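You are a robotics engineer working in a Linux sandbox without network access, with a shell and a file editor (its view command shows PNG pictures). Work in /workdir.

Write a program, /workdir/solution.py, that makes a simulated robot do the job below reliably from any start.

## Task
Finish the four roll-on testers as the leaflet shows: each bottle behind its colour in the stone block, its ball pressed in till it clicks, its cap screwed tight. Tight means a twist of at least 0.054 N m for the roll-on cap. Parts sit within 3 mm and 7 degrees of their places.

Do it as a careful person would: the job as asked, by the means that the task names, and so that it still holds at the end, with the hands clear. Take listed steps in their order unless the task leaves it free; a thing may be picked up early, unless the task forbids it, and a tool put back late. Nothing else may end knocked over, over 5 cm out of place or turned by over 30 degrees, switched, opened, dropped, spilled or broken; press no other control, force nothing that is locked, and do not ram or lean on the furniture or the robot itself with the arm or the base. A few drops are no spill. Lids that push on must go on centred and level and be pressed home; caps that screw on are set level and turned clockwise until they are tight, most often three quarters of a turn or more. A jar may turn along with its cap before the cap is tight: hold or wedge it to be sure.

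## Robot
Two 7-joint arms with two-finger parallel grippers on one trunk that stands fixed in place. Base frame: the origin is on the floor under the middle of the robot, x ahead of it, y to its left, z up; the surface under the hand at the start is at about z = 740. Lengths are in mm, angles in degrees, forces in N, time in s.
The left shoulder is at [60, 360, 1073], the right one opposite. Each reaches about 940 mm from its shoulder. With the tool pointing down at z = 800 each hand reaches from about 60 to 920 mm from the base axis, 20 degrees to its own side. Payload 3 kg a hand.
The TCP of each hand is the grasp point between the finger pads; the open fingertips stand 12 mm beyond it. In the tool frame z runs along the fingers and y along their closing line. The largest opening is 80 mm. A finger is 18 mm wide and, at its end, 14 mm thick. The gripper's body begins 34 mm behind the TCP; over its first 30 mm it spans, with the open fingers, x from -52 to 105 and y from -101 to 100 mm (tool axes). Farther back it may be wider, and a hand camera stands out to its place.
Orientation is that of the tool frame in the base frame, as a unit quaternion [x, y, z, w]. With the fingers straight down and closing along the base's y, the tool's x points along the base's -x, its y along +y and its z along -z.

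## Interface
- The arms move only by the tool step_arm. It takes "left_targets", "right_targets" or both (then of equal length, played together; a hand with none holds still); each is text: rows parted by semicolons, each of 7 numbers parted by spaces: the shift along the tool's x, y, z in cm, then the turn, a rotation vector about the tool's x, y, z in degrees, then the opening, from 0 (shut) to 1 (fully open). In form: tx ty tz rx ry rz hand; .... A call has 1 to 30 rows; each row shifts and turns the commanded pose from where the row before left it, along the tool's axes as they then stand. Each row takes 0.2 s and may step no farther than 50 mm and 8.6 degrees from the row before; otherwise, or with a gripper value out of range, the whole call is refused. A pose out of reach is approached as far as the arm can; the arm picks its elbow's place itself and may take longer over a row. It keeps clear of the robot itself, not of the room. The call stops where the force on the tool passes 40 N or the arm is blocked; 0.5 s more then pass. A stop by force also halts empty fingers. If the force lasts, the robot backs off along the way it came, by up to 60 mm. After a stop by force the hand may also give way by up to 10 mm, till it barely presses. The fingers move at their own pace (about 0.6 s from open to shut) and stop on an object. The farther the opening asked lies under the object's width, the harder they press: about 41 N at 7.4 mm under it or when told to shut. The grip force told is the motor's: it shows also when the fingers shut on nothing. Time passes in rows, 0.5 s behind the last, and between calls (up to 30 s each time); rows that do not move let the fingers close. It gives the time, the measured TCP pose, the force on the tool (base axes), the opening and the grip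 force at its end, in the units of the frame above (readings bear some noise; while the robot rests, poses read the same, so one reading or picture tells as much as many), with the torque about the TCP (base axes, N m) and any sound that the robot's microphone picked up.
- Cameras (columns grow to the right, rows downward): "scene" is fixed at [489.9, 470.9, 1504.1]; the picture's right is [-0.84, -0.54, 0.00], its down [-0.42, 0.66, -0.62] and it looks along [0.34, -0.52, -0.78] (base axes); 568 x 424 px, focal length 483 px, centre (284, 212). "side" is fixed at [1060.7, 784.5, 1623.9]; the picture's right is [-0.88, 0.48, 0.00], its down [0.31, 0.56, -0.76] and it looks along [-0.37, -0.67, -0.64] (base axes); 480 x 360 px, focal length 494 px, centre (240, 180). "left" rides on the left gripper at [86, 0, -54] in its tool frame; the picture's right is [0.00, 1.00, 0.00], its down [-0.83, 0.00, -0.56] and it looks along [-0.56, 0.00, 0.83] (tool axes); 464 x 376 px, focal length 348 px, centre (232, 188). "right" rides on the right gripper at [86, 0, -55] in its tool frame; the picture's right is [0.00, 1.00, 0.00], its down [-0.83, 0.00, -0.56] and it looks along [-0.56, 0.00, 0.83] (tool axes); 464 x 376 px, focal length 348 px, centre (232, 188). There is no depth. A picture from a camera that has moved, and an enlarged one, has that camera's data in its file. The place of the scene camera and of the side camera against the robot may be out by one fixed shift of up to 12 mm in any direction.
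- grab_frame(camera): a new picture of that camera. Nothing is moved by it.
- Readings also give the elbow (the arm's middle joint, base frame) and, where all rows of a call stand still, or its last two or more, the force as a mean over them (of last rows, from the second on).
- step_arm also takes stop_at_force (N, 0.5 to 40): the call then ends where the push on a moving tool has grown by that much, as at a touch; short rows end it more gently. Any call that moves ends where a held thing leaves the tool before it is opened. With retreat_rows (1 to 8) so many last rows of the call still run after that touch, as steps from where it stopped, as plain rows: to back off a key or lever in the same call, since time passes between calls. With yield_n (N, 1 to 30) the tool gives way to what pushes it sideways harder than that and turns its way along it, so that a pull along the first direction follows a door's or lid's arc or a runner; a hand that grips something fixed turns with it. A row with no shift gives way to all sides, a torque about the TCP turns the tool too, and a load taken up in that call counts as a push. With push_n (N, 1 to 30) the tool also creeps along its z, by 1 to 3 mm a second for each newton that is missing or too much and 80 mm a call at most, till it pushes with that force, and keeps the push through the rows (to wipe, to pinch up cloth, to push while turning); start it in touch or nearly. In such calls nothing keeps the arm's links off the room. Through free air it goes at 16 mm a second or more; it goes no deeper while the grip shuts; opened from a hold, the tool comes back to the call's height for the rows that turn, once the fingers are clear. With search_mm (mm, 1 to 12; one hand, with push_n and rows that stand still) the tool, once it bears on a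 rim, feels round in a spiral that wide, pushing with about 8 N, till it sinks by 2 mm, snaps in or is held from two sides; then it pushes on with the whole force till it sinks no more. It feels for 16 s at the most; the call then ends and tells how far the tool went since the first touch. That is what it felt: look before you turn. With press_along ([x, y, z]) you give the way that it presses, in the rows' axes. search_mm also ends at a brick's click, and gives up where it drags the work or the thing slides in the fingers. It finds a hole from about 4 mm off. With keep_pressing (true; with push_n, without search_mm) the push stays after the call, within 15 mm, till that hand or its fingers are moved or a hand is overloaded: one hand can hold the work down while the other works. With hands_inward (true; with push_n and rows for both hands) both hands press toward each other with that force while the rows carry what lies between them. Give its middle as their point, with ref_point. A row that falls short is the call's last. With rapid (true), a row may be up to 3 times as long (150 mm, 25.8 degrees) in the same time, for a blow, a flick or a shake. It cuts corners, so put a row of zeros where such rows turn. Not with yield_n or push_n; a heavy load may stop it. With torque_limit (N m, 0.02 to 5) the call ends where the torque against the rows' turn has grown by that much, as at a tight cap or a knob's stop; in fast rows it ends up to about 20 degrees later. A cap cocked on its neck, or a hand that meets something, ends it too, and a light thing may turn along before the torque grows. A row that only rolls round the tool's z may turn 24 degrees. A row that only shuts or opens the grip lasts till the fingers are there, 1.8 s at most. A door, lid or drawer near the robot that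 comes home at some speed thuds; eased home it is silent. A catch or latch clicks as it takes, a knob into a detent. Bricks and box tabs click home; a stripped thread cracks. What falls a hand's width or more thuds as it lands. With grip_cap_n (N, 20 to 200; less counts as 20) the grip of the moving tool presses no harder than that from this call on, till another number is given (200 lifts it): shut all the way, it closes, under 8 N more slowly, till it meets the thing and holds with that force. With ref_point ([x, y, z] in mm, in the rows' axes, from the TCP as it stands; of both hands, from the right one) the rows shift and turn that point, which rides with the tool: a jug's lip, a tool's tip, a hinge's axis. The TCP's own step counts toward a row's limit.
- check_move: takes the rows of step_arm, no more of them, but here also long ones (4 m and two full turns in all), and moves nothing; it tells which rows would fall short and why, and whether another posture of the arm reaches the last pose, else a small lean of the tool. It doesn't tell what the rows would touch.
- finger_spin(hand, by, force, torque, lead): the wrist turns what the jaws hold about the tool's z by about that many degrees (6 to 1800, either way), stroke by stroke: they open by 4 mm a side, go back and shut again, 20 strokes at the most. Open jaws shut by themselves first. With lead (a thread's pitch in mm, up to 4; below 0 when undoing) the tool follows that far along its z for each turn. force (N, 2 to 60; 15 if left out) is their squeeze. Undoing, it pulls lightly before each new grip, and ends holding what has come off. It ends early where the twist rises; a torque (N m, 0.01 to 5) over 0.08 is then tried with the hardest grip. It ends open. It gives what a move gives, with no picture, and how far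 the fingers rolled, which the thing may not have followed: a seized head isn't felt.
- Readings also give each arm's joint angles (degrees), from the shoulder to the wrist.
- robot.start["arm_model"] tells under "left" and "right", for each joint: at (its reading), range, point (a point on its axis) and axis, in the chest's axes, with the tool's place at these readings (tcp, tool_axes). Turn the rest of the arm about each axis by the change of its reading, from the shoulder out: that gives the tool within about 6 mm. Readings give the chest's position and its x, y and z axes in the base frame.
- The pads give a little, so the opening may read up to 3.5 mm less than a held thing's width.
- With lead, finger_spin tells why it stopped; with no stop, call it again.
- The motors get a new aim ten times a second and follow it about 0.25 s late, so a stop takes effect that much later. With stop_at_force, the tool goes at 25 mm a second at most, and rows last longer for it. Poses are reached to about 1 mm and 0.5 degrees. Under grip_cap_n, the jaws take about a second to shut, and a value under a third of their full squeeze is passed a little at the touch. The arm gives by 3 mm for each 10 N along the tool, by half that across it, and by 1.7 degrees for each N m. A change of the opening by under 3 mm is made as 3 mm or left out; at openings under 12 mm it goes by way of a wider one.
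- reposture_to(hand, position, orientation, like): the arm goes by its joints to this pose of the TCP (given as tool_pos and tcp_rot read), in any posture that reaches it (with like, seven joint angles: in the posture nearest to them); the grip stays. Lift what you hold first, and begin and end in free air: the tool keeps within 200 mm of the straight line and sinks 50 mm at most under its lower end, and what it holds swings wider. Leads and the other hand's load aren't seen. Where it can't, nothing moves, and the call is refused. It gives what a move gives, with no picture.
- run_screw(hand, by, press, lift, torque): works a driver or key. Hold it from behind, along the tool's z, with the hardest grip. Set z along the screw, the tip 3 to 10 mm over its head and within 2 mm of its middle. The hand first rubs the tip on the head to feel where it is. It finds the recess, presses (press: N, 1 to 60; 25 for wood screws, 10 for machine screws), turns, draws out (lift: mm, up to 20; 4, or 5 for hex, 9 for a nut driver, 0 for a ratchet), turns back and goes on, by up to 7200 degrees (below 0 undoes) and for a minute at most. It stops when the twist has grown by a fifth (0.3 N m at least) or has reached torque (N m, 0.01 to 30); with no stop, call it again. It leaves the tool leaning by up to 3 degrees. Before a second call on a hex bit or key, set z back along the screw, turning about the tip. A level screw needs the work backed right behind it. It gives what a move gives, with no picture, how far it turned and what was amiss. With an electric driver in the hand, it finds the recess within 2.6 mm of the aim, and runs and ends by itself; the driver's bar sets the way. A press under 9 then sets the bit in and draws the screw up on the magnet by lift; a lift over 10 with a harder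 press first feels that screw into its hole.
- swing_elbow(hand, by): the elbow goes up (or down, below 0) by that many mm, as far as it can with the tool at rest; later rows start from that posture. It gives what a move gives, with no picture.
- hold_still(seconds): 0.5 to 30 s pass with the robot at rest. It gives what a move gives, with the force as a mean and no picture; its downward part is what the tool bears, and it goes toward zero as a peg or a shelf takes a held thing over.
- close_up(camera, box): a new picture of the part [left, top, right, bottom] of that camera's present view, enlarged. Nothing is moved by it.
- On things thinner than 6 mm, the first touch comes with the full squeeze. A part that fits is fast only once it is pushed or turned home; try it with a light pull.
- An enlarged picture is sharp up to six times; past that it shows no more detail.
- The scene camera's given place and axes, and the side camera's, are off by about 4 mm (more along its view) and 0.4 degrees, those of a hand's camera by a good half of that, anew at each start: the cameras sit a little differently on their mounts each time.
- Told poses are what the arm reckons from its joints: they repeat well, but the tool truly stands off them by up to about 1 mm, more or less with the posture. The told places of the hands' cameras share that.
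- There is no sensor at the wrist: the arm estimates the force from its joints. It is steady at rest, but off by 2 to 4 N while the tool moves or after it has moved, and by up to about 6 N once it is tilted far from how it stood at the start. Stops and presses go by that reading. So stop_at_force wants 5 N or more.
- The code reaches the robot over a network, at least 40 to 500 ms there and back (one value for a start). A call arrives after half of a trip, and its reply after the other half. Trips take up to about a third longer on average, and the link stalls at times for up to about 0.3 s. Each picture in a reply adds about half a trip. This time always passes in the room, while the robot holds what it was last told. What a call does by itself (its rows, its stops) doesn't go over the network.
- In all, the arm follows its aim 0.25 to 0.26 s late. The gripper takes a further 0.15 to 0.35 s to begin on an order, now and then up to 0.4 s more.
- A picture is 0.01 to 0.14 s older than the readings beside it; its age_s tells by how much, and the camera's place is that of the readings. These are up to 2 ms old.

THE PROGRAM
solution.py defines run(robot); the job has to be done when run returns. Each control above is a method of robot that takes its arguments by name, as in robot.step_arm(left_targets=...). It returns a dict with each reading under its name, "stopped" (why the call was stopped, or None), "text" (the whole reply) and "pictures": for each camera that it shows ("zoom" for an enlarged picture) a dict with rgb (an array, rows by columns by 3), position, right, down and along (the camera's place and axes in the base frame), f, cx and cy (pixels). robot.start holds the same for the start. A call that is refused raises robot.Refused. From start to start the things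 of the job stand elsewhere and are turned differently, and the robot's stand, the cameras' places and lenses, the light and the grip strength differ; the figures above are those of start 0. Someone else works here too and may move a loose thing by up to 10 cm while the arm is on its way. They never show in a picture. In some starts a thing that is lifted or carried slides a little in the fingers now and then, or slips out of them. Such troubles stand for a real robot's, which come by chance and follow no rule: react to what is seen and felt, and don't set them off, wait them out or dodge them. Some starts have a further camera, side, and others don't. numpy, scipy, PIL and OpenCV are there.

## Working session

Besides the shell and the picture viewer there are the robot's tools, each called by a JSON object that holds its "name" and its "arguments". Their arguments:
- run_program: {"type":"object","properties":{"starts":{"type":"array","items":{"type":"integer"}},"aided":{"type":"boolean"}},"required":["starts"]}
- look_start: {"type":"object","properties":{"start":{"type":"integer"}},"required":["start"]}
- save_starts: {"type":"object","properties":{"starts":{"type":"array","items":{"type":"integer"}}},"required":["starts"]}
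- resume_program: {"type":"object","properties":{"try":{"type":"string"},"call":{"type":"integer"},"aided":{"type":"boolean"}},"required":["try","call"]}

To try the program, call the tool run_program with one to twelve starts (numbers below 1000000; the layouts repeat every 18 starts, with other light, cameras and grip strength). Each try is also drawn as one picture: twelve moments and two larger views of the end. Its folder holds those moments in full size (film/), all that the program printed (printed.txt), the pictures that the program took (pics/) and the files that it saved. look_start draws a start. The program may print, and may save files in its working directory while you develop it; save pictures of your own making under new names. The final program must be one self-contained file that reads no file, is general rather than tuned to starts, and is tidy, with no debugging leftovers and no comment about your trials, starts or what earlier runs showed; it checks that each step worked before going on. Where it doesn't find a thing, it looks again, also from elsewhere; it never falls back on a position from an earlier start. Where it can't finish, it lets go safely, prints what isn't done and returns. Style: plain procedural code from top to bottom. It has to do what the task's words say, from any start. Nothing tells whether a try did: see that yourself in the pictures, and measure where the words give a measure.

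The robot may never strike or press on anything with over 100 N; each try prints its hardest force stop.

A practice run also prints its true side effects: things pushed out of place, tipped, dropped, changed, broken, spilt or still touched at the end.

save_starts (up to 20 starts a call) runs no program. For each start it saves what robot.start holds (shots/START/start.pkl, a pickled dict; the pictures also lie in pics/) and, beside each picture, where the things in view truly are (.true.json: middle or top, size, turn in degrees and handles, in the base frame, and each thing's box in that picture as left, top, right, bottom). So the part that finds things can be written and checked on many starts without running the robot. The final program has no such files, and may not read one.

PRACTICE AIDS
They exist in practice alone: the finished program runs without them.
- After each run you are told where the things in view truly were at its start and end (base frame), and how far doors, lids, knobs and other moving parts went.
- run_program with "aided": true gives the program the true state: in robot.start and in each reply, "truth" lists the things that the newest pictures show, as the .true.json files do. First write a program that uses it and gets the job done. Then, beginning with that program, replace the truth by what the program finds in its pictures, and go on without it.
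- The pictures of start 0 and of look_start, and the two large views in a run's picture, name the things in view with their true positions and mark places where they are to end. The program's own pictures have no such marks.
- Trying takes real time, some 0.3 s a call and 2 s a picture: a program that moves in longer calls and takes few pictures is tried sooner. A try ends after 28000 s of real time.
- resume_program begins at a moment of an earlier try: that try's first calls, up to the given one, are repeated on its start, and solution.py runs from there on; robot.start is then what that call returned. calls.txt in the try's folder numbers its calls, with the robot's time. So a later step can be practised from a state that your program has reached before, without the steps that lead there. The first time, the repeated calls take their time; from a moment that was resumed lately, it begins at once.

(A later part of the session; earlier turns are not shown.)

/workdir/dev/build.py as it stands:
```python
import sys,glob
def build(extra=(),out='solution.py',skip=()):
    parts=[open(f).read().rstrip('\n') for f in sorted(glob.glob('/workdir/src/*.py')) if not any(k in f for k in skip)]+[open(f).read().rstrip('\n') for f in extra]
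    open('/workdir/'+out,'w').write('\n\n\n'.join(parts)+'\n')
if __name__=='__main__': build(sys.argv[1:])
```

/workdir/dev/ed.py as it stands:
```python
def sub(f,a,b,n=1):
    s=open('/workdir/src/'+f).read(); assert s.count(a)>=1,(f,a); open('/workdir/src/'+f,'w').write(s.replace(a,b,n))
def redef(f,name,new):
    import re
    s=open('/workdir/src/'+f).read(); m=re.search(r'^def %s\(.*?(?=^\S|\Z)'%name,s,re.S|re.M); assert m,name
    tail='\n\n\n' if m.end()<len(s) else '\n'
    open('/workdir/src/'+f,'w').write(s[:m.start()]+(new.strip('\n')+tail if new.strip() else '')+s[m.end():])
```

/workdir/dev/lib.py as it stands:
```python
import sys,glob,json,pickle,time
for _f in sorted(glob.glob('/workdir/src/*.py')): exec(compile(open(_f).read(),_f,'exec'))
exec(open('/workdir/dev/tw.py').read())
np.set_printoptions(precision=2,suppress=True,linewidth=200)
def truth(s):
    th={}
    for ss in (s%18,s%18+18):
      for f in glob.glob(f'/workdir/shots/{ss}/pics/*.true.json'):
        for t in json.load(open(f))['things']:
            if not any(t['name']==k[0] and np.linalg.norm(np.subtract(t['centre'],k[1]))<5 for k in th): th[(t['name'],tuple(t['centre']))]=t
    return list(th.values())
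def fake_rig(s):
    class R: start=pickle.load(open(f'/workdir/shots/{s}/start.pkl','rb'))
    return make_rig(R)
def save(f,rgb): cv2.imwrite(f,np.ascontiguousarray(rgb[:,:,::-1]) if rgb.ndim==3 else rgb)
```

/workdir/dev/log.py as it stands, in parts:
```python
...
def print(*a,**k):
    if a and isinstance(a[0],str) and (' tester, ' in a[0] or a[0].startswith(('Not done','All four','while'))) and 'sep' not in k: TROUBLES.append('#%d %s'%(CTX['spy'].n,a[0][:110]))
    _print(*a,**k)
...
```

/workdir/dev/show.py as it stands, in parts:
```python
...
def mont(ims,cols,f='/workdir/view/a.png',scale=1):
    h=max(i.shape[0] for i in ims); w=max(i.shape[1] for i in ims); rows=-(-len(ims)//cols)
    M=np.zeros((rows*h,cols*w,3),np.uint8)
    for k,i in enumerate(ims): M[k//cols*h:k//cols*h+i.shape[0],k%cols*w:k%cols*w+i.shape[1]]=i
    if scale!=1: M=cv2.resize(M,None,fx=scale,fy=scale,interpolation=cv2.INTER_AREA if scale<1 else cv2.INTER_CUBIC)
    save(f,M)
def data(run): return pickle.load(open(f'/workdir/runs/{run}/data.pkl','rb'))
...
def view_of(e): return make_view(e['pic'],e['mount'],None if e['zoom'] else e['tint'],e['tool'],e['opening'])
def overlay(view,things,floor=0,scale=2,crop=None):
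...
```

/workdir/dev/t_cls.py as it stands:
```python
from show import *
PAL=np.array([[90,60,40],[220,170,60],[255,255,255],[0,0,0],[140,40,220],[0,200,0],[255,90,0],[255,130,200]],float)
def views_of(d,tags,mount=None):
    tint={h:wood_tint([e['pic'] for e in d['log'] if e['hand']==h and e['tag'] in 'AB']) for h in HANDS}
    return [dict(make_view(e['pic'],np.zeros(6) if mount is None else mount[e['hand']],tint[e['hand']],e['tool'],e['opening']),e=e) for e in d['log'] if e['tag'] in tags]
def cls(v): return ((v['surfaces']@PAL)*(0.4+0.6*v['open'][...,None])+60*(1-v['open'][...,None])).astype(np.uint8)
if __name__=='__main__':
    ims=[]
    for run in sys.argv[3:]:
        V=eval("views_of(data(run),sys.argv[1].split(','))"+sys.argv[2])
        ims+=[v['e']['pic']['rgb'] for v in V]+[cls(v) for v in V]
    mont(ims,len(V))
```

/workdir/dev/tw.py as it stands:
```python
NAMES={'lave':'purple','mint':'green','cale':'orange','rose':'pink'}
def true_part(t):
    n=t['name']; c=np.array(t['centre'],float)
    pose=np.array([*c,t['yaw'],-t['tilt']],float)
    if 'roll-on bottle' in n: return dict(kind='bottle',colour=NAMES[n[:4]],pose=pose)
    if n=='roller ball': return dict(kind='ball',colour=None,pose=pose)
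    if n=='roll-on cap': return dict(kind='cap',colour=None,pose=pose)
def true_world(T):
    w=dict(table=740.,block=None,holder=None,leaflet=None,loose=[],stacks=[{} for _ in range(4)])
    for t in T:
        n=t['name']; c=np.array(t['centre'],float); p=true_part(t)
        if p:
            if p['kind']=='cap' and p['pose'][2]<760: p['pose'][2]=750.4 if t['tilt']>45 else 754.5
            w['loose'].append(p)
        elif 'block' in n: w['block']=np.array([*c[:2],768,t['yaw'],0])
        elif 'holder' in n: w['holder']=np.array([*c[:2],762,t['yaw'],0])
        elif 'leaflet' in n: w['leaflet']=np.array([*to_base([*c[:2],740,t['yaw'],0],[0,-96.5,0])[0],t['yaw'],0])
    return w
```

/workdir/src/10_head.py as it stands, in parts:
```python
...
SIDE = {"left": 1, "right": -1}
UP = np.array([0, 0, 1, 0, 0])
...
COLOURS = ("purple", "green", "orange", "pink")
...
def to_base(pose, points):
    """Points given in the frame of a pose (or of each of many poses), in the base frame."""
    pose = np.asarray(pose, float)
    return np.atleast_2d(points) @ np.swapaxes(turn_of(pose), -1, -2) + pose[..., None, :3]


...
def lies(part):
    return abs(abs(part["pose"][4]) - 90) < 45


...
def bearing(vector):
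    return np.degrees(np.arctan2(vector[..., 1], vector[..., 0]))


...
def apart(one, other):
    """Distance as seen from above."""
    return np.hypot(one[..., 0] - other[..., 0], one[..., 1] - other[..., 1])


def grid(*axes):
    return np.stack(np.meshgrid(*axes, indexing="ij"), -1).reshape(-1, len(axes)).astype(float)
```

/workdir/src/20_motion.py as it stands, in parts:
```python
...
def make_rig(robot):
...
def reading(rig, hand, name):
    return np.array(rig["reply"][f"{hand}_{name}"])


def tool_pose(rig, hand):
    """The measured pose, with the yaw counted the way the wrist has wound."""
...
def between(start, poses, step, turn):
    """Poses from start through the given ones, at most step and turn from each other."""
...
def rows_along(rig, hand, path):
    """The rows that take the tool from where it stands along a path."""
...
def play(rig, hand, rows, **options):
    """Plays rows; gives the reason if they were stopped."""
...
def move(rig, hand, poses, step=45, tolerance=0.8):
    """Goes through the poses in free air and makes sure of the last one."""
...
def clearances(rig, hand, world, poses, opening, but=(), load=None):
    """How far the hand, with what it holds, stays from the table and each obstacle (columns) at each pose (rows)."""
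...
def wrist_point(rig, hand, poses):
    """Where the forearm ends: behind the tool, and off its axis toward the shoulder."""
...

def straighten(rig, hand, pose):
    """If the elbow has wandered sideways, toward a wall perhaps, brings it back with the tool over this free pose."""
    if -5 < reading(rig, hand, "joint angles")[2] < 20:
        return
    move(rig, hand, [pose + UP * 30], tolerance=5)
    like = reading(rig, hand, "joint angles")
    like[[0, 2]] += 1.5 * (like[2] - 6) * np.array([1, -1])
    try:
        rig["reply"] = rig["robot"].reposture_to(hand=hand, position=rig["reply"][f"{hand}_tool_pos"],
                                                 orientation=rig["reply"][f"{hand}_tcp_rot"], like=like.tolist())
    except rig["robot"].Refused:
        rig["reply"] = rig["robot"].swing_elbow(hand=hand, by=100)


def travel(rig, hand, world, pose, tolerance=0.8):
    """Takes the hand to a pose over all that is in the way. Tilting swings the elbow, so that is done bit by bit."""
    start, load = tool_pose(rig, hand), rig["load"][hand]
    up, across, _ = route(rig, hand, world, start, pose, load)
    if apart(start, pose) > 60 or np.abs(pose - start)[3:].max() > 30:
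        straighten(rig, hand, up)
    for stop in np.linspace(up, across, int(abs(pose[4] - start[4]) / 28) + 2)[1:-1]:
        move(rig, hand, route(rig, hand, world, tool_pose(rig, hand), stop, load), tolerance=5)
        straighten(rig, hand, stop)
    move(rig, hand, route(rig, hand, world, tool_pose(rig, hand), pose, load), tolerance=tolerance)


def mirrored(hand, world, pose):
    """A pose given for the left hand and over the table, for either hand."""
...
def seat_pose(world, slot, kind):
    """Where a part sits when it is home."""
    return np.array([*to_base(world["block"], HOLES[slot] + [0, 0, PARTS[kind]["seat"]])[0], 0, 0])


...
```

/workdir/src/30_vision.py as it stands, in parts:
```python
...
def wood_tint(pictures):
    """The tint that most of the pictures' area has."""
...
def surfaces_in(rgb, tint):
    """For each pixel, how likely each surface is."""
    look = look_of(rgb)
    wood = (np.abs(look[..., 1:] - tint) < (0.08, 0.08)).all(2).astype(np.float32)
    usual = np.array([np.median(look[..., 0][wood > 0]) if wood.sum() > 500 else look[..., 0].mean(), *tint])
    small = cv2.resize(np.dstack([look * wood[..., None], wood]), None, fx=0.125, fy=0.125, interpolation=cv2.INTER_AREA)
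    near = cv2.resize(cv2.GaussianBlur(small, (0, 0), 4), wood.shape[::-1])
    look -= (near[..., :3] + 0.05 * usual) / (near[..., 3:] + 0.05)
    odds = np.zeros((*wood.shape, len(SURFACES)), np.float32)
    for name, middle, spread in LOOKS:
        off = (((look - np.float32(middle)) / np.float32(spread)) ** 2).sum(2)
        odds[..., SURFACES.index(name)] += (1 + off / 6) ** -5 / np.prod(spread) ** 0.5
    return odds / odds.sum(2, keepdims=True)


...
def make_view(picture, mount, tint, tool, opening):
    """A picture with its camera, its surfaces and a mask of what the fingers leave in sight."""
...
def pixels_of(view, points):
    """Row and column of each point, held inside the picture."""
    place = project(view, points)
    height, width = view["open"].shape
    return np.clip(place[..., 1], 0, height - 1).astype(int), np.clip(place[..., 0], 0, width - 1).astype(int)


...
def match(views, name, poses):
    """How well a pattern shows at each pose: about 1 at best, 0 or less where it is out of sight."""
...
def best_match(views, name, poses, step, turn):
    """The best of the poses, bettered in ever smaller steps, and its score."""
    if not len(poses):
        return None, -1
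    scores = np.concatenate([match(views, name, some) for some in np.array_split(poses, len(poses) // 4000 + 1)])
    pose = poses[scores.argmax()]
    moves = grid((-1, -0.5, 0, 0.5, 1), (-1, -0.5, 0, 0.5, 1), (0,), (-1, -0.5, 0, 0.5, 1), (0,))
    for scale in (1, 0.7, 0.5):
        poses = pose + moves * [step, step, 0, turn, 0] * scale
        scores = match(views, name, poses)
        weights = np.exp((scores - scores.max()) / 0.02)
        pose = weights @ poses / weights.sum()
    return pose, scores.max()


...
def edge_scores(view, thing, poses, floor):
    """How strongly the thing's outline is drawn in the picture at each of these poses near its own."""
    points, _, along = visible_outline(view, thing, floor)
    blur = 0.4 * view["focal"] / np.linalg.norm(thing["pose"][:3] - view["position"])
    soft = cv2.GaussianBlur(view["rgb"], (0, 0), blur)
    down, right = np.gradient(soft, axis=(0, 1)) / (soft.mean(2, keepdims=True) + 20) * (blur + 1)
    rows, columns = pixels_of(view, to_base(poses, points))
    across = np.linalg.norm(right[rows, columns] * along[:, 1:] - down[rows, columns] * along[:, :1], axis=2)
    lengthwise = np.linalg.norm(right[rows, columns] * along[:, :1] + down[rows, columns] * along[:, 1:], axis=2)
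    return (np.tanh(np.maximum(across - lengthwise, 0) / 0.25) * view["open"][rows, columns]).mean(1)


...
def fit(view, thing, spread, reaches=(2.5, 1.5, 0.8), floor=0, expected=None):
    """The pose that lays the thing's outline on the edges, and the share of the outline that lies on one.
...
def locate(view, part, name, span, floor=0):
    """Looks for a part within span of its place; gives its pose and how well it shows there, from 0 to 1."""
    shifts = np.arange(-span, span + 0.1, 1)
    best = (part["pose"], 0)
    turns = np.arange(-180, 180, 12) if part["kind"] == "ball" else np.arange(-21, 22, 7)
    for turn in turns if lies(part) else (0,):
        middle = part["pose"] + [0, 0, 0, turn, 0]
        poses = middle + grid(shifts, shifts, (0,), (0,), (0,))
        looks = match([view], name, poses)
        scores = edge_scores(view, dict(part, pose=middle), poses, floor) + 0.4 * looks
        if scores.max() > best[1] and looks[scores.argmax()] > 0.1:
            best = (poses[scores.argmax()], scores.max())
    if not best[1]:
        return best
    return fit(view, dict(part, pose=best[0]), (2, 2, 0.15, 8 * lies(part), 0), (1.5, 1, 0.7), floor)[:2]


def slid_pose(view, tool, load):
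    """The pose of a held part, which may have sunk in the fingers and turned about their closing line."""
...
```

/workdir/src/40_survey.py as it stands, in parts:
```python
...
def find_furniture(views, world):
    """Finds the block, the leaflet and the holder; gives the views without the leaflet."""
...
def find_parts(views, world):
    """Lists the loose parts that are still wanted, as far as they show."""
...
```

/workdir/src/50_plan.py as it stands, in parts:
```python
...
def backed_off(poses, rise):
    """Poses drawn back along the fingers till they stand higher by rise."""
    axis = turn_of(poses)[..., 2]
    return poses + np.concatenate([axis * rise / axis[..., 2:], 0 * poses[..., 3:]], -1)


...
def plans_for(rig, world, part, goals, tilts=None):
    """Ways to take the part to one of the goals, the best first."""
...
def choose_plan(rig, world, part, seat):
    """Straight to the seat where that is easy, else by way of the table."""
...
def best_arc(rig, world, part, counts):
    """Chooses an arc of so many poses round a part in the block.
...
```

```bash
cd /workdir/dev && cat t_sur.py | head -40; cat > t_mem.py <<'E'
from show import *
import resource,tracemalloc
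rss=lambda:resource.getrusage(resource.RUSAGE_SELF).ru_maxrss//1024
print('start',rss())
d=data('035_start10')['log']; print('loaded',rss(),len(d))
tracemalloc.start()
def peak(tag):
    c,p=tracemalloc.get_traced_memory(); print(tag,'now %d peak %d MB'%(c/1e6,p/1e6),'rss',rss(),'t %.1f'%time.process_time()); tracemalloc.reset_peak()
views=[view_of(e) for e in d[:6]]; peak('views')
w=dict(table=740.0, block=None, holder=None, leaflet=None, loose=[], doubted=[], bare=np.zeros((0, 3)),stacks=[{} for _ in COLOURS], done=set(), set_up=False)
s=find_furniture(views,w); peak('furn')
find_parts(s,w); peak('parts')
rig=fake_rig(10)
for p in w['loose'][::3]:
    plans_for(rig,w,p,[seat_pose(w,0,p['kind'])]); peak('plan')
e=[e for e in d if e['tag']=='aim'][0]; v=view_of(e); slid_pose(v,e['tool'],e['load']); peak('slid')
e=[e for e in d if e['tag']=='examine'][0]; v=view_of(e); B=min(w['loose'],key=lambda b:apart(b['pose'],e['tool'])); locate(v,B,B['colour'],9); peak('locate')
E
python3 t_mem.py
```

```text
from t_cls import *
def compare(w,T):
    out=[]
    for n in('block','holder','leaflet'):
        if w[n] is None or T[n] is None: out.append(f'{n} {w[n]} {T[n]}'); continue
        out.append('%s %.1f/%.1f'%(n,apart(w[n],T[n]),wrap(w[n][3]-T[n][3])))
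    for p in w['loose']:
        q=min([q for q in T['loose'] if q['kind']==p['kind'] and q['colour']==p['colour']],key=lambda q:apart(q['pose'],p['pose']))
        out.append('%s%s %.1f%s (%.2f)%s'%((p['colour'] or p['kind']),'L'*int(lies(p)),apart(q['pose'],p['pose']),'/%.0f'%(wrap(2*(p['pose'][3]-q['pose'][3]))/2) if lies(p) else '',p.get('score',0),' WRONG' if lies(p)!=lies(q) or apart(q['pose'],p['pose'])>8 else ''))
    return ', '.join(out)+(' MISSING' if len(w['loose'])!=len(T['loose']) else '')
if __name__=='__main__':
  for run in sys.argv[1:]:
    d=data(run); t0=time.time()
    for e in d['log']:
        if 'opening' not in e:
            p,q,o=e['tool']; M=Rotation.from_quat(q).as_matrix()@FINGERS_DOWN; e['tool']=np.array([*p,np.degrees(np.arctan2(-M[0,1],M[1,1])),np.degrees(np.arctan2(M[2,0],M[2,2]))]); e['opening']=o
    V=views_of(d,'AB'); T=true_world(d['things'])
    w=true_world([]); t1=time.time(); V2=find_furniture(V,w); t2=time.time(); 
    M={}
    for h in HANDS:
        try: M[h],b=fit_mount([v for v in views_of(d,['cal','A','B']) if v['e']['hand']==h],w['block']); print('   ',h,M[h],b[:4]-T['block'][:4])
        except Trouble as e: print(e); M[h]=np.zeros(6)
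    pickle.dump(M,open(f'/workdir/runs/{run}/mount.pkl','wb'))
    V=[mounted(v,M[v['e']['hand']]) for v in V]; t2=time.time(); V2=find_furniture(V,w); find_parts(V2,w)
    print(run,'%.1f %.1f %.1fs'%(t1-t0,t2-t1,time.time()-t2),compare(w,T))
start 92
loaded 124 62
views now 35 peak 48 MB rss 178 t 1.1Traceback (most recent call last):
  File "/workdir/dev/t_mem.py", line 11, in <module>
    s=find_furniture(views,w); peak('furn')
  File "/workdir/src/40_survey.py", line 35, in find_furniture
    spots = spots_showing(views, ("green",), lambda spots: table + BLOCK_SIZE[2], 7)
  File "/workdir/src/40_survey.py", line 11, in spots_showing
    shown += view["open"][rows, columns] * sum(view["surfaces"][rows, columns, SURFACES.index(s)] for s in surfaces)
                                           ~~~^^^^^^^^^^^^^^^^^^^^^^^^^^^^^^^^^^^^^^^^^^^^^^^^^^^^^^^^^^^^^^^^^^^^^^
  File "/workdir/src/40_survey.py", line 11, in <genexpr>
    shown += view["open"][rows, columns] * sum(view["surfaces"][rows, columns, SURFACES.index(s)] for s in surfaces)
                                               ~~~~^^^^^^^^^^^^
KeyError: 'surfaces'
```

```bash
cd /workdir/dev && sed -i "s/views=\[view_of(e) for e in d\[:6\]\]/views=[view_of(dict(e,tint=wood_tint([e['pic']]))) for e in d[:6]]/" t_mem.py && python3 t_mem.py
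```

```text
start 92
loaded 124 62
views now 47 peak 59 MB rss 188 t 1.2
furn now 48 peak 55 MB rss 188 t 1.6
parts now 48 peak 57 MB rss 189 t 5.2
plan now 50 peak 52 MB rss 189 t 9.3
plan now 50 peak 52 MB rss 189 t 11.4
plan now 50 peak 52 MB rss 189 t 15.4
plan now 50 peak 52 MB rss 189 t 19.3
slid now 58 peak 145 MB rss 286 t 19.7
locate now 58 peak 78 MB rss 286 t 19.8
```

```bash
cd /workdir && cat > dev/x8.py <<'E'
np.set_printoptions(precision=0,suppress=True,linewidth=200)
def run(robot):
    rig=make_rig(robot); h='left'
    print(robot.start['arm_model']['left'])
    move(rig,'right',[np.array([420,-350,1060,45,0.])],tolerance=5)
    for pos in [(475,-67,900),(480,200,900),(600,0,900),(720,20,900)]:
        b=bearing(np.array(pos)-rig['shoulder'][h]); move(rig,h,[np.array([*pos,b,0])+UP*60,np.array([*pos,b,0])],tolerance=5)
        straighten(rig,h,np.array([*pos,b,0])-UP*30); like=reading(rig,h,'joint angles'); P,Q=rig['reply']['left_tool_pos'],rig['reply']['left_tcp_rot']
        print(pos,like)
        for d in (0,25,-25,45,-45,65,-65,90,-90):
            out=[]
            try:
                move(rig,h,[np.array([*pos,b+d,0])],tolerance=5)
                for t in (24,40,55,0):
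                    play(rig,h,rows_along(rig,h,between(tool_pose(rig,h),[np.array([*pos,b+d,t])],45,8)))
                    j=reading(rig,h,'joint angles'); out.append('t%d j3 %d j5 %d j6 %d ey %d'%(tool_pose(rig,h)[4],j[2],j[4],j[5],reading(rig,h,'elbow')[1]))
            except Trouble as e: out.append(str(e)[:60])
            print('  d',d,' | '.join(out))
            try: rig['reply']=robot.reposture_to(hand=h,position=P,orientation=Q,like=like.tolist())
            except robot.Refused as e: print('refused',str(e)[:80])
    print('-'*2400)
E
python3 dev/build.py dev/x8.py
```

```text
(no output)
```

{"name": "run_program", "arguments": {"starts": [11], "aided": true}}

```text
start 11: the program ran to its end; ended at 394 s after 225 calls; force stops 0; side effects: none; picture: runs/036_start11/film.png
truly, at the start (base frame, mm): stone tester block middle [566.0, 32.0, 754.0], turned 160.0 degrees; lavender roll-on bottle middle [543.0, 161.0, 775.0], turned 10.0 degrees; mint roll-on bottle middle [633.0, 232.0, 775.0], turned -70.0 degrees; calendula roll-on bottle middle [712.0, 214.0, 775.0], turned -65.0 degrees; rose roll-on bottle middle [588.0, 227.0, 775.0], turned -84.0 degrees; roller ball middle [680.0, -162.0, 765.0], turned -78.0 degrees; roll-on cap middle [515.0, -84.0, 754.0], turned -63.0 degrees; roller ball middle [689.0, -206.0, 765.0], turned -78.0 degrees; roll-on cap middle [615.0, -210.0, 754.0], turned -103.0 degrees; roller ball middle [698.0, -250.0, 765.0], turned -78.0 degrees; roll-on cap middle [579.0, -84.0, 754.0], turned -120.0 degrees; roller ball middle [707.0, -294.0, 765.0], turned -78.0 degrees; roll-on cap middle [575.0, -149.0, 754.0], turned -83.0 degrees; roller ball holder middle [694.0, -228.0,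 751.0], turned -78.0 degrees; nettle dropper bottle middle [596.0, 561.0, 791.0], turned -112.0 degrees; sage spray bottle middle [530.0, 561.0, 786.0], turned -90.0 degrees
truly, at the end (base frame, mm): stone tester block middle [566.0, 32.0, 754.0], turned 160.0 degrees; lavender roll-on bottle middle [543.0, 161.0, 775.0], turned 10.0 degrees; mint roll-on bottle middle [633.0, 232.0, 775.0], turned -70.0 degrees; calendula roll-on bottle middle [712.0, 214.0, 775.0], turned -65.0 degrees; rose roll-on bottle middle [588.0, 227.0, 775.0], turned -84.0 degrees; roller ball middle [680.0, -162.0, 765.0], turned -78.0 degrees; roll-on cap middle [515.0, -84.0, 754.0], turned -63.0 degrees; roller ball middle [689.0, -206.0, 765.0], turned -78.0 degrees; roll-on cap middle [615.0, -210.0, 754.0], turned -103.0 degrees; roller ball middle [698.0, -250.0, 765.0], turned -78.0 degrees; roll-on cap middle [579.0, -84.0, 754.0], turned -120.0 degrees; roller ball middle [707.0, -294.0, 765.0], turned -78.0 degrees; roll-on cap middle [575.0, -149.0, 754.0], turned -83.0 degrees; roll-on tester leaflet middle [905.0, 66.0, 873.0], turned -100.0 degrees; roller ball holder middle [694.0, -228.0, 751.0], turned -78.0 degrees
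y 306 | t40 j3 34 j5 12 j6 65 ey 332 | t55 j3 40 j5 19 j6 70 ey 352 | t0 j3 16 j5 -13 j6 58 ey 261
---------------------------------------------------------------------------------------------------------------------------------------------------------------------------------------------------------------------------------------------------------------------------------------------------------------------------------------------------------------------------------------------------------------------------------------------------------------------------------------------------------------------------------------------------------------------------------------------------------------------------------------------------------------------------------------------------------------------------------------------------------------------------------------------------------------------------------------------------------------------------------------------------------------------------------------------------------------------------------------------------------------------------------------------------------------------------------------------------------------------------------------------------------------------------------------------------------------------------------------------------------------------------------------------------------------------------------------------------------------------------------------------------------------------------------------------------------------------------------------------------------------------------------------------------------------------------------------------------------------------------------------------------------------------------------------------------------------------------------------------------------------------------------------------------------------------------------------------------------------------------------------------------------------------------------------------------------------------------------------------------------------------------------------------------------------------------------------------------------------------------------------------------------------------------------------------------------------------------------------------------------------------------------------------------------------------------------------------------------------------------------------------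---------------------------------------------------------------------------------------------------
```

```bash
cd /workdir; grep -v '^-*$' runs/036_start11/printed.txt | cut -c1-1200
```

```text
{'at': [4.15, -3.08, 7.03, 122.67, 0.44, 60.39, 10.97], 'range': [[-164.0, 164.0], [-99.0, 99.0], [-164.0, 164.0], [6.0, 174.0], [-164.0, 164.0], [-33.0, 179.0], [-209.0, 119.0]], 'point': [[60.0, 360.0, 0.0], [60.0, 360.0, 0.0], [43.1, 361.2, 315.5], [123.9, 345.2, 319.9], [491.5, 273.4, 201.9], [491.5, 273.4, 201.9], [577.9, 256.7, 94.9]], 'axis': [[0.0, 0.0, -1.0], [0.0723, 0.9974, 0.0], [0.0536, -0.0039, -0.9986], [0.1937, 0.981, 0.0066], [-0.8535, 0.1652, 0.4941], [0.19, 0.9818, -0.0001], [0.0, 0.0001, 1.0]], 'slides': [False, False, False, False, False, False, False], 'tcp': [577.9, 256.7, -5.1], 'tool_axes': [[-1.0, -0.0003, 0.0], [-0.0003, 1.0, -0.0001], [0.0, -0.0001, -1.0]]}
(475, -67, 900) [ 42.  21.   4. 118.  -2.  41.   1.]
  d 0 t23 j3 2 j5 -4 j6 5 ey 240 | t40 j3 -4 j5 -4 j6 -21 ey 219 | t47 j3 -2 j5 0 j6 -32 ey 207 | t0 j3 2 j5 0 j6 42 ey 226
  d 25 t23 j3 -16 j5 -25 j6 11 ey 219 | t39 j3 -61 j5 -48 j6 -12 ey 139 | t54 j3 -74 j5 -26 j6 -30 ey 66 | t0 j3 2 j5 -1 j6 41 ey 226
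  d -25 t23 j3 23 j5 18 j6 10 ey 262 | t39 j3 58 j5 30 j6 -11 ey 327 | t54 j3 70 j5 18 j6 -29 ey 402 | t0 j3 0 j5 0 j6 41 ey 224
  d 45 t24 j3 -19 j5 -32 j6 21 ey 212 | t39 j3 -36 j5 -66 j6 18 ey 188 | t54 j3 -73 j5 -50 j6 0 ey 90 | t0 j3 -12 j5 6 j6 41 ey 208
  d -45 t23 j3 28 j5 25 j6 19 ey 270 | t40 j3 52 j5 53 j6 11 ey 314 | t55 j3 69 j5 72 j6 6 ey 385 | t0 j3 9 j5 -4 j6 42 ey 236
  d 65 t23 j3 -19 j5 -29 j6 33 ey 199 | t40 j3 -28 j5 -52 j6 35 ey 180 | t54 j3 -60 j5 -41 j6 28 ey 112 | t0 j3 -22 j5 11 j6 42 ey 195
  d -65 t24 j3 29 j5 24 j6 30 ey 277 | t39 j3 40 j5 43 j6 32 ey 304 | t55 j3 47 j5 58 j6 37 ey 332 | t0 j3 13 j5 -7 j6 42 ey 240
  d 90 t24 j3 -18 j5 -23 j6 46 ey 184 | t39 j3 -36 j5 -27 j6 51 ey 140 | t55 j3 -52 j5 -23 j6 55 ey 92 | t0 j3 -33 j5 19 j6 44 ey 176
  d -90 t24 j3 30 j5 16 j6 45 ey 277 | t39 j3 35 j5 27 j6 52 ey 297 | t55 j3 37 j5 37 j6 60 ey 314 | t0 j3 17 j5 -9 j6 41 ey 246
(480, 200, 900) [ 27.   1.  -6. 147.   0.  32.  -0.]
  d 0 t23 j3 -5 j5 0 j6 -4 ey 332 | t39 j3 -5 j5 -1 j6 -32 ey 314 | t39 j3 -5 j5 -1 j6 -32 ey 312 | t0 j3 -5 j5 0 j6 32 ey 329
  d 25 t24 j3 -5 j5 -64 j6 8 ey 340 | t39 j3 95 j5 -27 j6 -23 ey 156 | t48 j3 104 j5 -6 j6 -32 ey 123 | t0 j3 64 j5 -3 j6 32 ey 337
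  d -25 t24 j3 35 j5 64 j6 8 ey 321 | t39 j3 33 j5 118 j6 15 ey 325 | t55 j3 29 j5 134 j6 33 ey 333 | t0 j3 32 j5 0 j6 32 ey 332
  d 45 t23 j3 30 j5 -56 j6 18 ey 332 | t40 j3 92 j5 -19 j6 -2 ey 154 | t55 j3 99 j5 -12 j6 -10 ey 84 | t0 j3 69 j5 -3 j6 32 ey 340
  d -45 t23 j3 12 j5 57 j6 19 ey 329 | t39 j3 9 j5 90 j6 28 ey 334 | t54 j3 6 j5 104 j6 43 ey 343 | t0 j3 12 j5 0 j6 32 ey 330
  d 65 t23 j3 12 j5 -48 j6 30 ey 327 | t39 j3 -86 j5 -19 j6 17 ey 166 | t55 j3 -79 j5 -10 j6 16 ey 96 | t0 j3 -76 j5 5 j6 32 ey 313
  d -65 t24 j3 -23 j5 49 j6 30 ey 334 | t39 j3 -25 j5 69 j6 41 ey 336 | t54 j3 -27 j5 81 j6 57 ey 333 | t0 j3 -20 j5 0 j6 31 ey 327
  d 90 t23 j3 -83 j5 21 j6 37 ey 147 | t39 j3 -79 j5 17 j6 41 ey 98 | t55 j3 -76 j5 12 j6 46 ey 68 | t0 j3 -84 j5 27 j6 36 ey 244
  d -90 t24 j3 -15 j5 38 j6 42 ey 330 | t39 j3 -16 j5 51 j6 56 ey 330 | t54 j3 -17 j5 59 j6 71 ey 331 | t0 j3 -12 j5 1 j6 32 ey 327
(600, 0, 900) [ 32.  29.   2. 104.  -1.  47.   1.]
  d 0 t24 j3 1 j5 -2 j6 9 ey 249 | t39 j3 -1 j5 -2 j6 -15 ey 240 | t50 j3 0 j5 0 j6 -32 ey 231 | t0 j3 0 j5 0 j6 46 ey 236
  d 25 t24 j3 -16 j5 -15 j6 14 ey 219 | t39 j3 -47 j5 -29 j6 -6 ey 154 | t54 j3 -66 j5 -20 j6 -24 ey 70 | t0 j3 1 j5 -1 j6 45 ey 238
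  d -25 t23 j3 19 j5 11 j6 14 ey 283 | t40 j3 46 j5 20 j6 -7 ey 342 | t54 j3 61 j5 7 j6 -22 ey 419 | t0 j3 2 j5 -1 j6 46 ey 239
  d 45 t23 j3 -20 j5 -21 j6 24 ey 206 | t40 j3 -43 j5 -44 j6 14 ey 160 | t54 j3 -65 j5 -48 j6 4 ey 87 | t0 j3 -6 j5 4 j6 46 ey 224
  d -45 t23 j3 25 j5 17 j6 23 ey 296 | t39 j3 47 j5 35 j6 12 ey 350 | t55 j3 67 j5 40 j6 3 ey 437 | t0 j3 8 j5 -5 j6 46 ey 250
  d 65 t23 j3 -24 j5 -19 j6 35 ey 187 | t39 j3 -36 j5 -37 j6 33 ey 157 | t55 j3 -48 j5 -46 j6 35 ey 117 | t0 j3 -10 j5 6 j6 47 ey 216
  d -65 t23 j3 27 j5 15 j6 34 ey 305 | t40 j3 41 j5 32 j6 32 ey 346 | t55 j3 50 j5 43 j6 33 ey 390 | t0 j3 12 j5 -8 j6 47 ey 258
  d 90 t23 j3 -23 j5 -14 j6 49 ey 174 | t40 j3 -31 j5 -25 j6 55 ey 140 | t54 j3 -42 j5 -27 j6 60 ey 99 | t0 j3 -21 j5 14 j6 48 ey 195
  d -90 t23 j3 28 j5 10 j6 49 ey 306 | t40 j3 35 j5 22 j6 55 ey 336 | t54 j3 39 j5 29 j6 61 ey 360 | t0 j3 17 j5 -11 j6 47 ey 267
(720, 20, 900) [27. 46.  0. 76. -0. 59.  0.]
  d 0 t24 j3 0 j5 0 j6 19 ey 245 | t39 j3 0 j5 0 j6 -5 ey 243 | t55 j3 0 j5 0 j6 -27 ey 233 | t0 j3 0 j5 0 j6 58 ey 232
  d 25 t23 j3 -12 j5 -8 j6 24 ey 211 | t40 j3 -31 j5 -17 j6 2 ey 169 | t54 j3 -53 j5 -11 j6 -14 ey 100 | t0 j3 0 j5 0 j6 58 ey 231
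  d -25 t24 j3 15 j5 6 j6 23 ey 281 | t39 j3 32 j5 13 j6 3 ey 322 | t55 j3 52 j5 7 j6 -14 ey 391 | t0 j3 1 j5 -1 j6 58 ey 233
  d 45 t23 j3 -20 j5 -9 j6 32 ey 189 | t40 j3 -37 j5 -22 j6 19 ey 146 | t54 j3 -55 j5 -29 j6 10 ey 95 | t0 j3 -6 j5 4 j6 59 ey 218
  d -45 t24 j3 21 j5 8 j6 31 ey 296 | t39 j3 37 j5 21 j6 19 ey 346 | t54 j3 56 j5 27 j6 10 ey 408 | t0 j3 7 j5 -5 j6 59 ey 245
  d 65 t23 j3 -24 j5 -8 j6 44 ey 171 | t40 j3 -35 j5 -20 j6 39 ey 137 | t55 j3 -46 j5 -30 j6 37 ey 104 | t0 j3 -10 j5 8 j6 59 ey 210
  d -65 t23 j3 26 j5 6 j6 43 ey 309 | t39 j3 36 j5 19 j6 38 ey 347 | t55 j3 47 j5 29 j6 37 ey 389 | t0 j3 11 j5 -9 j6 58 ey 253
  d 90 t24 j3 -25 j5 -5 j6 60 ey 160 | t40 j3 -32 j5 -14 j6 65 ey 133 | t54 j3 -37 j5 -21 j6 71 ey 112 | t0 j3 -13 j5 11 j6 59 ey 204
  d -90 t24 j3 28 j5 2 j6 61 ey 306 | t40 j3 34 j5 12 j6 65 ey 332 | t55 j3 40 j5 19 j6 70 ey 352 | t0 j3 16 j5 -13 j6 58 ey 261
```

```bash
cd /workdir/dev && python3 - <<'E'
from ed import *
redef('20_motion.py','slack','''def elbow_side(rig, hand, poses):
    """About how far the elbow stands out to its side. It follows a hand that leans outward, or outward and back."""
    ahead = poses[..., :3] - rig["shoulder"][hand]
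    lean = np.radians(poses[..., 3] + 180 * (poses[..., 4] > 0) - bearing(ahead))
    swing = np.clip(3 * SIDE[hand] * np.sin(lean), 0, 1) * (180 - 72 * np.cos(lean))
    return SIDE[hand] * (poses[..., 1] - ahead[..., 1] * 2 / 3) + swing * np.abs(np.sin(np.radians(poses[..., 4])))


def slack(rig, hand, poses):
    """How far each pose lies inside the arm's reach, the wrist's winding and the room; below 0, it lies outside."""
    wrist = wrist_point(rig, hand, poses)
    stretch = np.linalg.norm(wrist - rig["shoulder"][hand], axis=-1)
    wound = SIDE[hand] * (poses[..., 3] - bearing(poses[..., :3] - rig["shoulder"][hand]))
    return np.min([715 - stretch, stretch - 280, 3 * (105 - wound), 3 * (wound + 195),
                   480 - np.abs(wrist[..., 1]), 440 - elbow_side(rig, hand, poses)], 0)
''')
redef('20_motion.py','route','''def is_far(start, end):
    return apart(start, end) > 60 or np.abs(end - start)[3:].max() > 30


def route(rig, hand, world, start, end, load=None):
    """Poses that lead from start to end: up, across over all that is in the way, and down.

    A much tilted tool is set upright for a long way, on which it would swing the elbow."""
    opening = 20 if load else max(rig["opening"][hand], 40)
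    for level in np.arange(world["table"] + 110, world["table"] + 420, 20):
        corners = [pose + UP * max(level - pose[2], 0) for pose in (start, start, end, end)]
        for corner in corners[1:3]:
            if is_far(start, end) and abs(corner[4]) > 25 and slack(rig, hand, corner * [1, 1, 1, 1, 0]) > 0:
                corner[4] = 0
        if clearances(rig, hand, world, between(corners[0], corners, 15, 8), opening, load=load).min() > 12:
            break
    return corners + [end]
''')
redef('20_motion.py','straighten','''def straighten(rig, hand, pose):
    """If the elbow has wandered sideways, toward a wall perhaps, brings it back with the tool over this free pose."""
    joints = reading(rig, hand, "joint angles")
    if -5 < joints[2] < 20 or joints[5] < 20:
        return
    move(rig, hand, [pose + UP * 30], tolerance=5)
    like = reading(rig, hand, "joint angles")
    like[[0, 2]] += 1.5 * (like[2] - 6) * np.array([1, -1])
    try:
        rig["reply"] = rig["robot"].reposture_to(hand=hand, position=rig["reply"][f"{hand}_tool_pos"],
                                                 orientation=rig["reply"][f"{hand}_tcp_rot"], like=like.tolist())
    except rig["robot"].Refused:
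        rig["reply"] = rig["robot"].swing_elbow(hand=hand, by=100)
''')
redef('20_motion.py','travel','''def travel(rig, hand, world, pose, tolerance=0.8):
    """Takes the hand to a pose over all that is in the way, with the elbow set right before the tool tilts."""
    start, load = tool_pose(rig, hand), rig["load"][hand]
    if is_far(start, pose):
        up, leaving, arriving, over, _ = route(rig, hand, world, start, pose, load)
        if leaving[4] != up[4]:
            move(rig, hand, [up, leaving], tolerance=5)
        straighten(rig, hand, leaving)
        if arriving[4] != over[4]:
            move(rig, hand, [leaving, arriving], tolerance=5)
            straighten(rig, hand, arriving)
    move(rig, hand, route(rig, hand, world, tool_pose(rig, hand), pose, load), tolerance=tolerance)
''')
sub('30_vision.py','''    return odds / odds.sum(2, keepdims=True)''','''    return (odds / odds.sum(2, keepdims=True)).astype(np.float16)''')
sub('30_vision.py','''    rows, columns = pixels_of(view, to_base(poses, points))
    across = np.linalg.norm(right[rows, columns] * along[:, 1:] - down[rows, columns] * along[:, :1], axis=2)
    lengthwise = np.linalg.norm(right[rows, columns] * along[:, :1] + down[rows, columns] * along[:, 1:], axis=2)
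    return (np.tanh(np.maximum(across - lengthwise, 0) / 0.25) * view["open"][rows, columns]).mean(1)
''','''    scores = []
    for some in batches(poses):
        spots = pixels_of(view, to_base(some, points))
        across = np.linalg.norm(right[spots] * along[:, 1:] - down[spots] * along[:, :1], axis=2)
        lengthwise = np.linalg.norm(right[spots] * along[:, :1] + down[spots] * along[:, 1:], axis=2)
        scores.append((np.tanh(np.maximum(across - lengthwise, 0) / 0.25) * view["open"][spots]).mean(1))
    return np.concatenate(scores)
''')
sub('30_vision.py','''for some in np.array_split(poses, len(poses) // 4000 + 1)])''','''for some in batches(poses)])''')
sub('10_head.py','''def grid(*axes):''','''def batches(poses):
    return np.array_split(poses, len(poses) // 2000 + 1)


def grid(*axes):''')
sub('30_vision.py','''    turns = np.arange(-180, 180, 12) if part["kind"] == "ball" else np.arange(-21, 22, 7)
    for turn in turns if lies(part) else (0,):''','''    near = np.arange(-21, 22, 7)
    turns = {"bottle": np.append(near, near + 180), "ball": np.arange(-180, 180, 12), "cap": near}[part["kind"]]
    for turn in turns if lies(part) else (0,):''')
E
cat t_plan.py; grep -n "^mount" ../runs/035_start15/printed.txt; ls ../runs/035_start15/pics | grep png | tr '\n' ' '; grep -n "grab_frame" ../runs/035_start15/calls.txt | awk -F: '{print $2}' | awk '{printf "%s ",$1}'
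```

```text
from lib import *
for s in range(18):
    rig=fake_rig(s); w=true_world(truth(s)); print('start',s,'leaf',w['leaflet'],'block',w['block'],len(w['loose']))
    t0=time.time()
    for kind in ('bottle','ball','cap'):
        out=[]
        for slot in range(4):
            c=[p for p in w['loose'] if p['kind']==kind and (kind!='bottle' or p['colour']==COLOURS[slot])]
            if not c: out.append('missing'); continue
            p=c[0]; P=plans_for(rig,w,p,[seat_pose(w,slot,kind)])
            out.append('%s%s c%.0f g%.0f/%.0f r%.0f/%.0f'%('L:' if lies(p) else '',P[0]['hand'][0],P[0]['cost'],*P[0]['grasp'][3:],*P[0]['release'][3:]) if P else 'NONE%s'%p['pose'])
            w['loose']=[q for q in w['loose'] if q is not p]; w['stacks'][slot][kind]=0
        print('  ',kind,' | '.join(out))
    print('   %.1fs'%(time.time()-t0))
6:mount right [1.4 0.4 5.4 0.1 0.1 0.1] table 740.4
11:mount left [ 1.   1.5  0.1  0.1 -0.2 -0. ] table 740.3
000_left.png 000_right.png 000_scene.png 000_side.png 004_left.png 008_left.png 012_left.png 018_right.png 024_right.png 027_right.png 034_right.png 040_right.png 043_right.png 050_right.png 053_right.png 064_left.png 067_left.png 075_left.png 078_left.png 085_left.png 088_left.png 094_left.png 104_left.png 115_left.png 121_left.png 128_left.png 137_left.png 140_left.png 152_left.png 155_left.png 159_left.png 164_right.png 170_right.png 173_right.png 182_left.png 187_left.png 192_left.png 195_left.png 201_right.png 206_right.png 209_right.png 218_left.png 230_left.png 233_left.png 243_left.png 247_left.png 257_left.png 268_left.png 274_right.png 281_right.png 291_right.png 296_right.png 302_right.png 311_right.png 315_right.png 321_right.png 328_right.png 337_right.png 347_right.png 356_right.png 359_right.png 362_right.png 365_left.png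 368_left.png 371_left.png 377_left.png 384_left.png 391_left.png 398_left.png 410_left.png 413_left.png 416_left.png 421_right.png 426_right.png 429_right.png 435_right.png 441_right.png 450_right.png 458_right.png 4 7 10 15 20 23 28 33 36 41 44 52 55 61 64 69 72 76 84 93 98 104 112 115 125 128 131 136 141 144 152 156 161 164 169 174 177 185 196 198 207 211 220 230 236 242 252 256 262 270 274 280 286 294 303 311 314 317 320 323 326 331 338 344 351 362 365 368 373 378 381 386 392 400 408 
```

```bash
cd /workdir/dev && cat > t_plan2.py <<'E'
from lib import *
def park(*a): pass
def can_reach(*a): return True
for s in map(int,sys.argv[1:]):
    rig=fake_rig(s); w=true_world(truth(s)); w['bare']=grid(np.arange(330,960,25),np.arange(-520,470,25),(740,))
    w['loose']=[p for p in w['loose'] if p['kind']=='cap']; w['stacks']=[dict(bottle=0,ball=0) for _ in range(4)]
    print('start',s,'block',w['block'][[0,1,3]],'leaflet',w['leaflet'] is not None)
    for slot in range(4):
        seat=seat_pose(w,slot,'cap'); out=[]
        if not w['loose']: break
        p0=min(w['loose'],key=lambda p:apart(p['pose'],seat)+300*lies(p))
        for flip in (0,1) if lies(p0) else (0,):
            p=dict(p0,pose=p0['pose']*[1,1,1,1,1-2*flip]); ww=dict(w,loose=[q for q in w['loose'] if q is not p0]+[p]); o=''
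            try:
              for _ in range(3):
                P=choose_plan(rig,ww,p,seat); o+='%s c%.0f g%.0f/%.0f r%.0f/%.0f'%(P['hand'][0],P['cost'],*P['grasp'][3:],*P['release'][3:])
                if P['goal'] is seat: break
                o+=' > '; q=dict(p,pose=P['goal'],shifted=True); ww['loose']=ww['loose'][:-1]+[q]; p=q
            except Trouble as e: o+='NONE'
            out.append(o)
        w['loose']=[q for q in w['loose'] if q is not p0]; w['stacks'][slot]['cap']=6
        try: h,arc,look=best_arc(rig,w,dict(kind='cap',pose=seat),range(4,17)); a='%s %d/%d'%(h[0],arc[0,3]-arc[-1,3],arc[0,4])
        except Trouble: a='NONE'
        w['stacks'][slot]['cap']=0
        print('   ',' || '.join(out),' ARC',a)
E
(python3 t_plan2.py 0 1 2 3 4 5 6 7 8 > /tmp/a.txt 2>&1 &  python3 t_plan2.py 9 10 11 12 13 14 15 16 17 > /tmp/b.txt 2>&1; wait); cat /tmp/a.txt /tmp/b.txt
```

```text
start 0 block [747. -18. 163.] leaflet False
Traceback (most recent call last):
  File "/workdir/dev/t_plan2.py", line 16, in <module>
    P=choose_plan(rig,ww,p,seat); o+='%s c%.0f g%.0f/%.0f r%.0f/%.0f'%(P['hand'][0],P['cost'],*P['grasp'][3:],*P['release'][3:])
  File "/workdir/src/50_plan.py", line 186, in choose_plan
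    plan = first_reachable(rig, world, part, [plan for plan in direct if plan["cost"] < 60 or part.get("shifted")])
  File "/workdir/src/50_plan.py", line 174, in first_reachable
    park(rig, other(hand), world)
    ~~~~^^^^^^^^^^^^^^^^^^^^^^^^^
  File "/workdir/src/20_motion.py", line 284, in park
    travel(rig, hand, world, pose, tolerance=5)
    ~~~~~~^^^^^^^^^^^^^^^^^^^^^^^^^^^^^^^^^^^^^
  File "/workdir/src/20_motion.py", line 273, in travel
    move(rig, hand, route(rig, hand, world, tool_pose(rig, hand), pose, load), tolerance=tolerance)
    ~~~~^^^^^^^^^^^^^^^^^^^^^^^^^^^^^^^^^^^^^^^^^^^^^^^^^^^^^^^^^^^^^^^^^^^^^^^^^^^^^^^^^^^^^^^^^^^
  File "/workdir/src/20_motion.py", line 75, in move
    stopped = play(rig, hand, rows_along(rig, hand, path) + still(1))
  File "/workdir/src/20_motion.py", line 60, in play
    rig["reply"] = rig["robot"].step_arm(**as_targets(rig, hand, rows[first:first + 30]), **options)
                   ^^^^^^^^^^^^^^^^^^^^^
AttributeError: type object 'R' has no attribute 'step_arm'
start 9 block [652.  71. -77.] leaflet True
Traceback (most recent call last):
  File "/workdir/dev/t_plan2.py", line 16, in <module>
    P=choose_plan(rig,ww,p,seat); o+='%s c%.0f g%.0f/%.0f r%.0f/%.0f'%(P['hand'][0],P['cost'],*P['grasp'][3:],*P['release'][3:])
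  File "/workdir/src/50_plan.py", line 186, in choose_plan
    plan = first_reachable(rig, world, part, [plan for plan in direct if plan["cost"] < 60 or part.get("shifted")])
  File "/workdir/src/50_plan.py", line 174, in first_reachable
    park(rig, other(hand), world)
    ~~~~^^^^^^^^^^^^^^^^^^^^^^^^^
  File "/workdir/src/20_motion.py", line 284, in park
    travel(rig, hand, world, pose, tolerance=5)
    ~~~~~~^^^^^^^^^^^^^^^^^^^^^^^^^^^^^^^^^^^^^
  File "/workdir/src/20_motion.py", line 273, in travel
    move(rig, hand, route(rig, hand, world, tool_pose(rig, hand), pose, load), tolerance=tolerance)
    ~~~~^^^^^^^^^^^^^^^^^^^^^^^^^^^^^^^^^^^^^^^^^^^^^^^^^^^^^^^^^^^^^^^^^^^^^^^^^^^^^^^^^^^^^^^^^^^
  File "/workdir/src/20_motion.py", line 75, in move
    stopped = play(rig, hand, rows_along(rig, hand, path) + still(1))
  File "/workdir/src/20_motion.py", line 60, in play
    rig["reply"] = rig["robot"].step_arm(**as_targets(rig, hand, rows[first:first + 30]), **options)
                   ^^^^^^^^^^^^^^^^^^^^^
AttributeError: type object 'R' has no attribute 'step_arm'
```

```bash
cd /workdir/dev && cat > t_b.py <<'E'
from show import *
from PIL import Image
def pic(run,n):
    j=json.load(open(f'/workdir/runs/{run}/pics/{n}.json')); j['rgb']=np.array(Image.open(f'/workdir/runs/{run}/pics/{n}.png').convert('RGB')); return j
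P=pic('035_start15','218_left'); tint=wood_tint([pic('035_start15','004_left')])
tool=backed_off(np.array([424.3,86.9,757.5,-152.4,-50.]),38)
v=make_view(P,np.array([1,1.5,.1,.1,-.2,0]),tint,tool,34)
part=dict(kind='bottle',colour='orange',pose=np.array([433,91.5,750.4,207.6,-90]))
r=locate(v,part,'orange',9,739.9); print(r)
mont([overlay(v,[dict(part,pose=r[0])],740)],1)
E
python3 t_b.py
```

```text
(array([433.2 ,  89.69, 750.41, 208.02, -90.  ]), np.float64(0.4345890092457614))
```

```bash
cd /workdir/dev && sed -i 's/^def park(\*a): pass/import lib; lib.park=lambda *a:None/; s/^def can_reach(\*a): return True/lib.can_reach=lambda *a:True/' t_plan2.py && (nohup python3 t_plan2.py 0 1 2 3 4 5 6 7 8 9 10 11 12 13 14 15 16 17 > /tmp/a.txt 2>&1 &) ; cat >> t_b.py <<'E'
ims=[]
for t in (0,180):
    p=dict(part,pose=part['pose']+[0,0,0,t,0]); sh=np.arange(-9,9.1)
    poses=p['pose']+grid(sh,sh,(0,),(0,),(0,)); e=edge_scores(v,p,poses,739.9); l=match([v],'orange',poses); k=(e+0.4*l).argmax()
    q=fit(v,dict(p,pose=poses[k]),(2,2,.15,8,0),(1.5,1,.7),739.9); print(t,poses[k],e[k],l[k],q[:2])
    ims.append(overlay(v,[dict(p,pose=q[0])],740,scale=3,crop=110))
mont(ims,2)
E
python3 t_b.py
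```

```text
(array([433.2 ,  89.69, 750.41, 208.02, -90.  ]), np.float64(0.4345890092457614))
0 [433.   89.5 750.4 207.6 -90. ] 0.6823275934071699 0.6816226178949528 (array([433.2 ,  89.69, 750.41, 208.02, -90.  ]), np.float64(0.4345890092457614))
180 [434.   88.5 750.4 387.6 -90. ] 0.6015490814541455 0.6495808514681729 (array([434.18,  88.48, 750.39, 387.23, -90.  ]), np.float64(0.3760963781613013))
```

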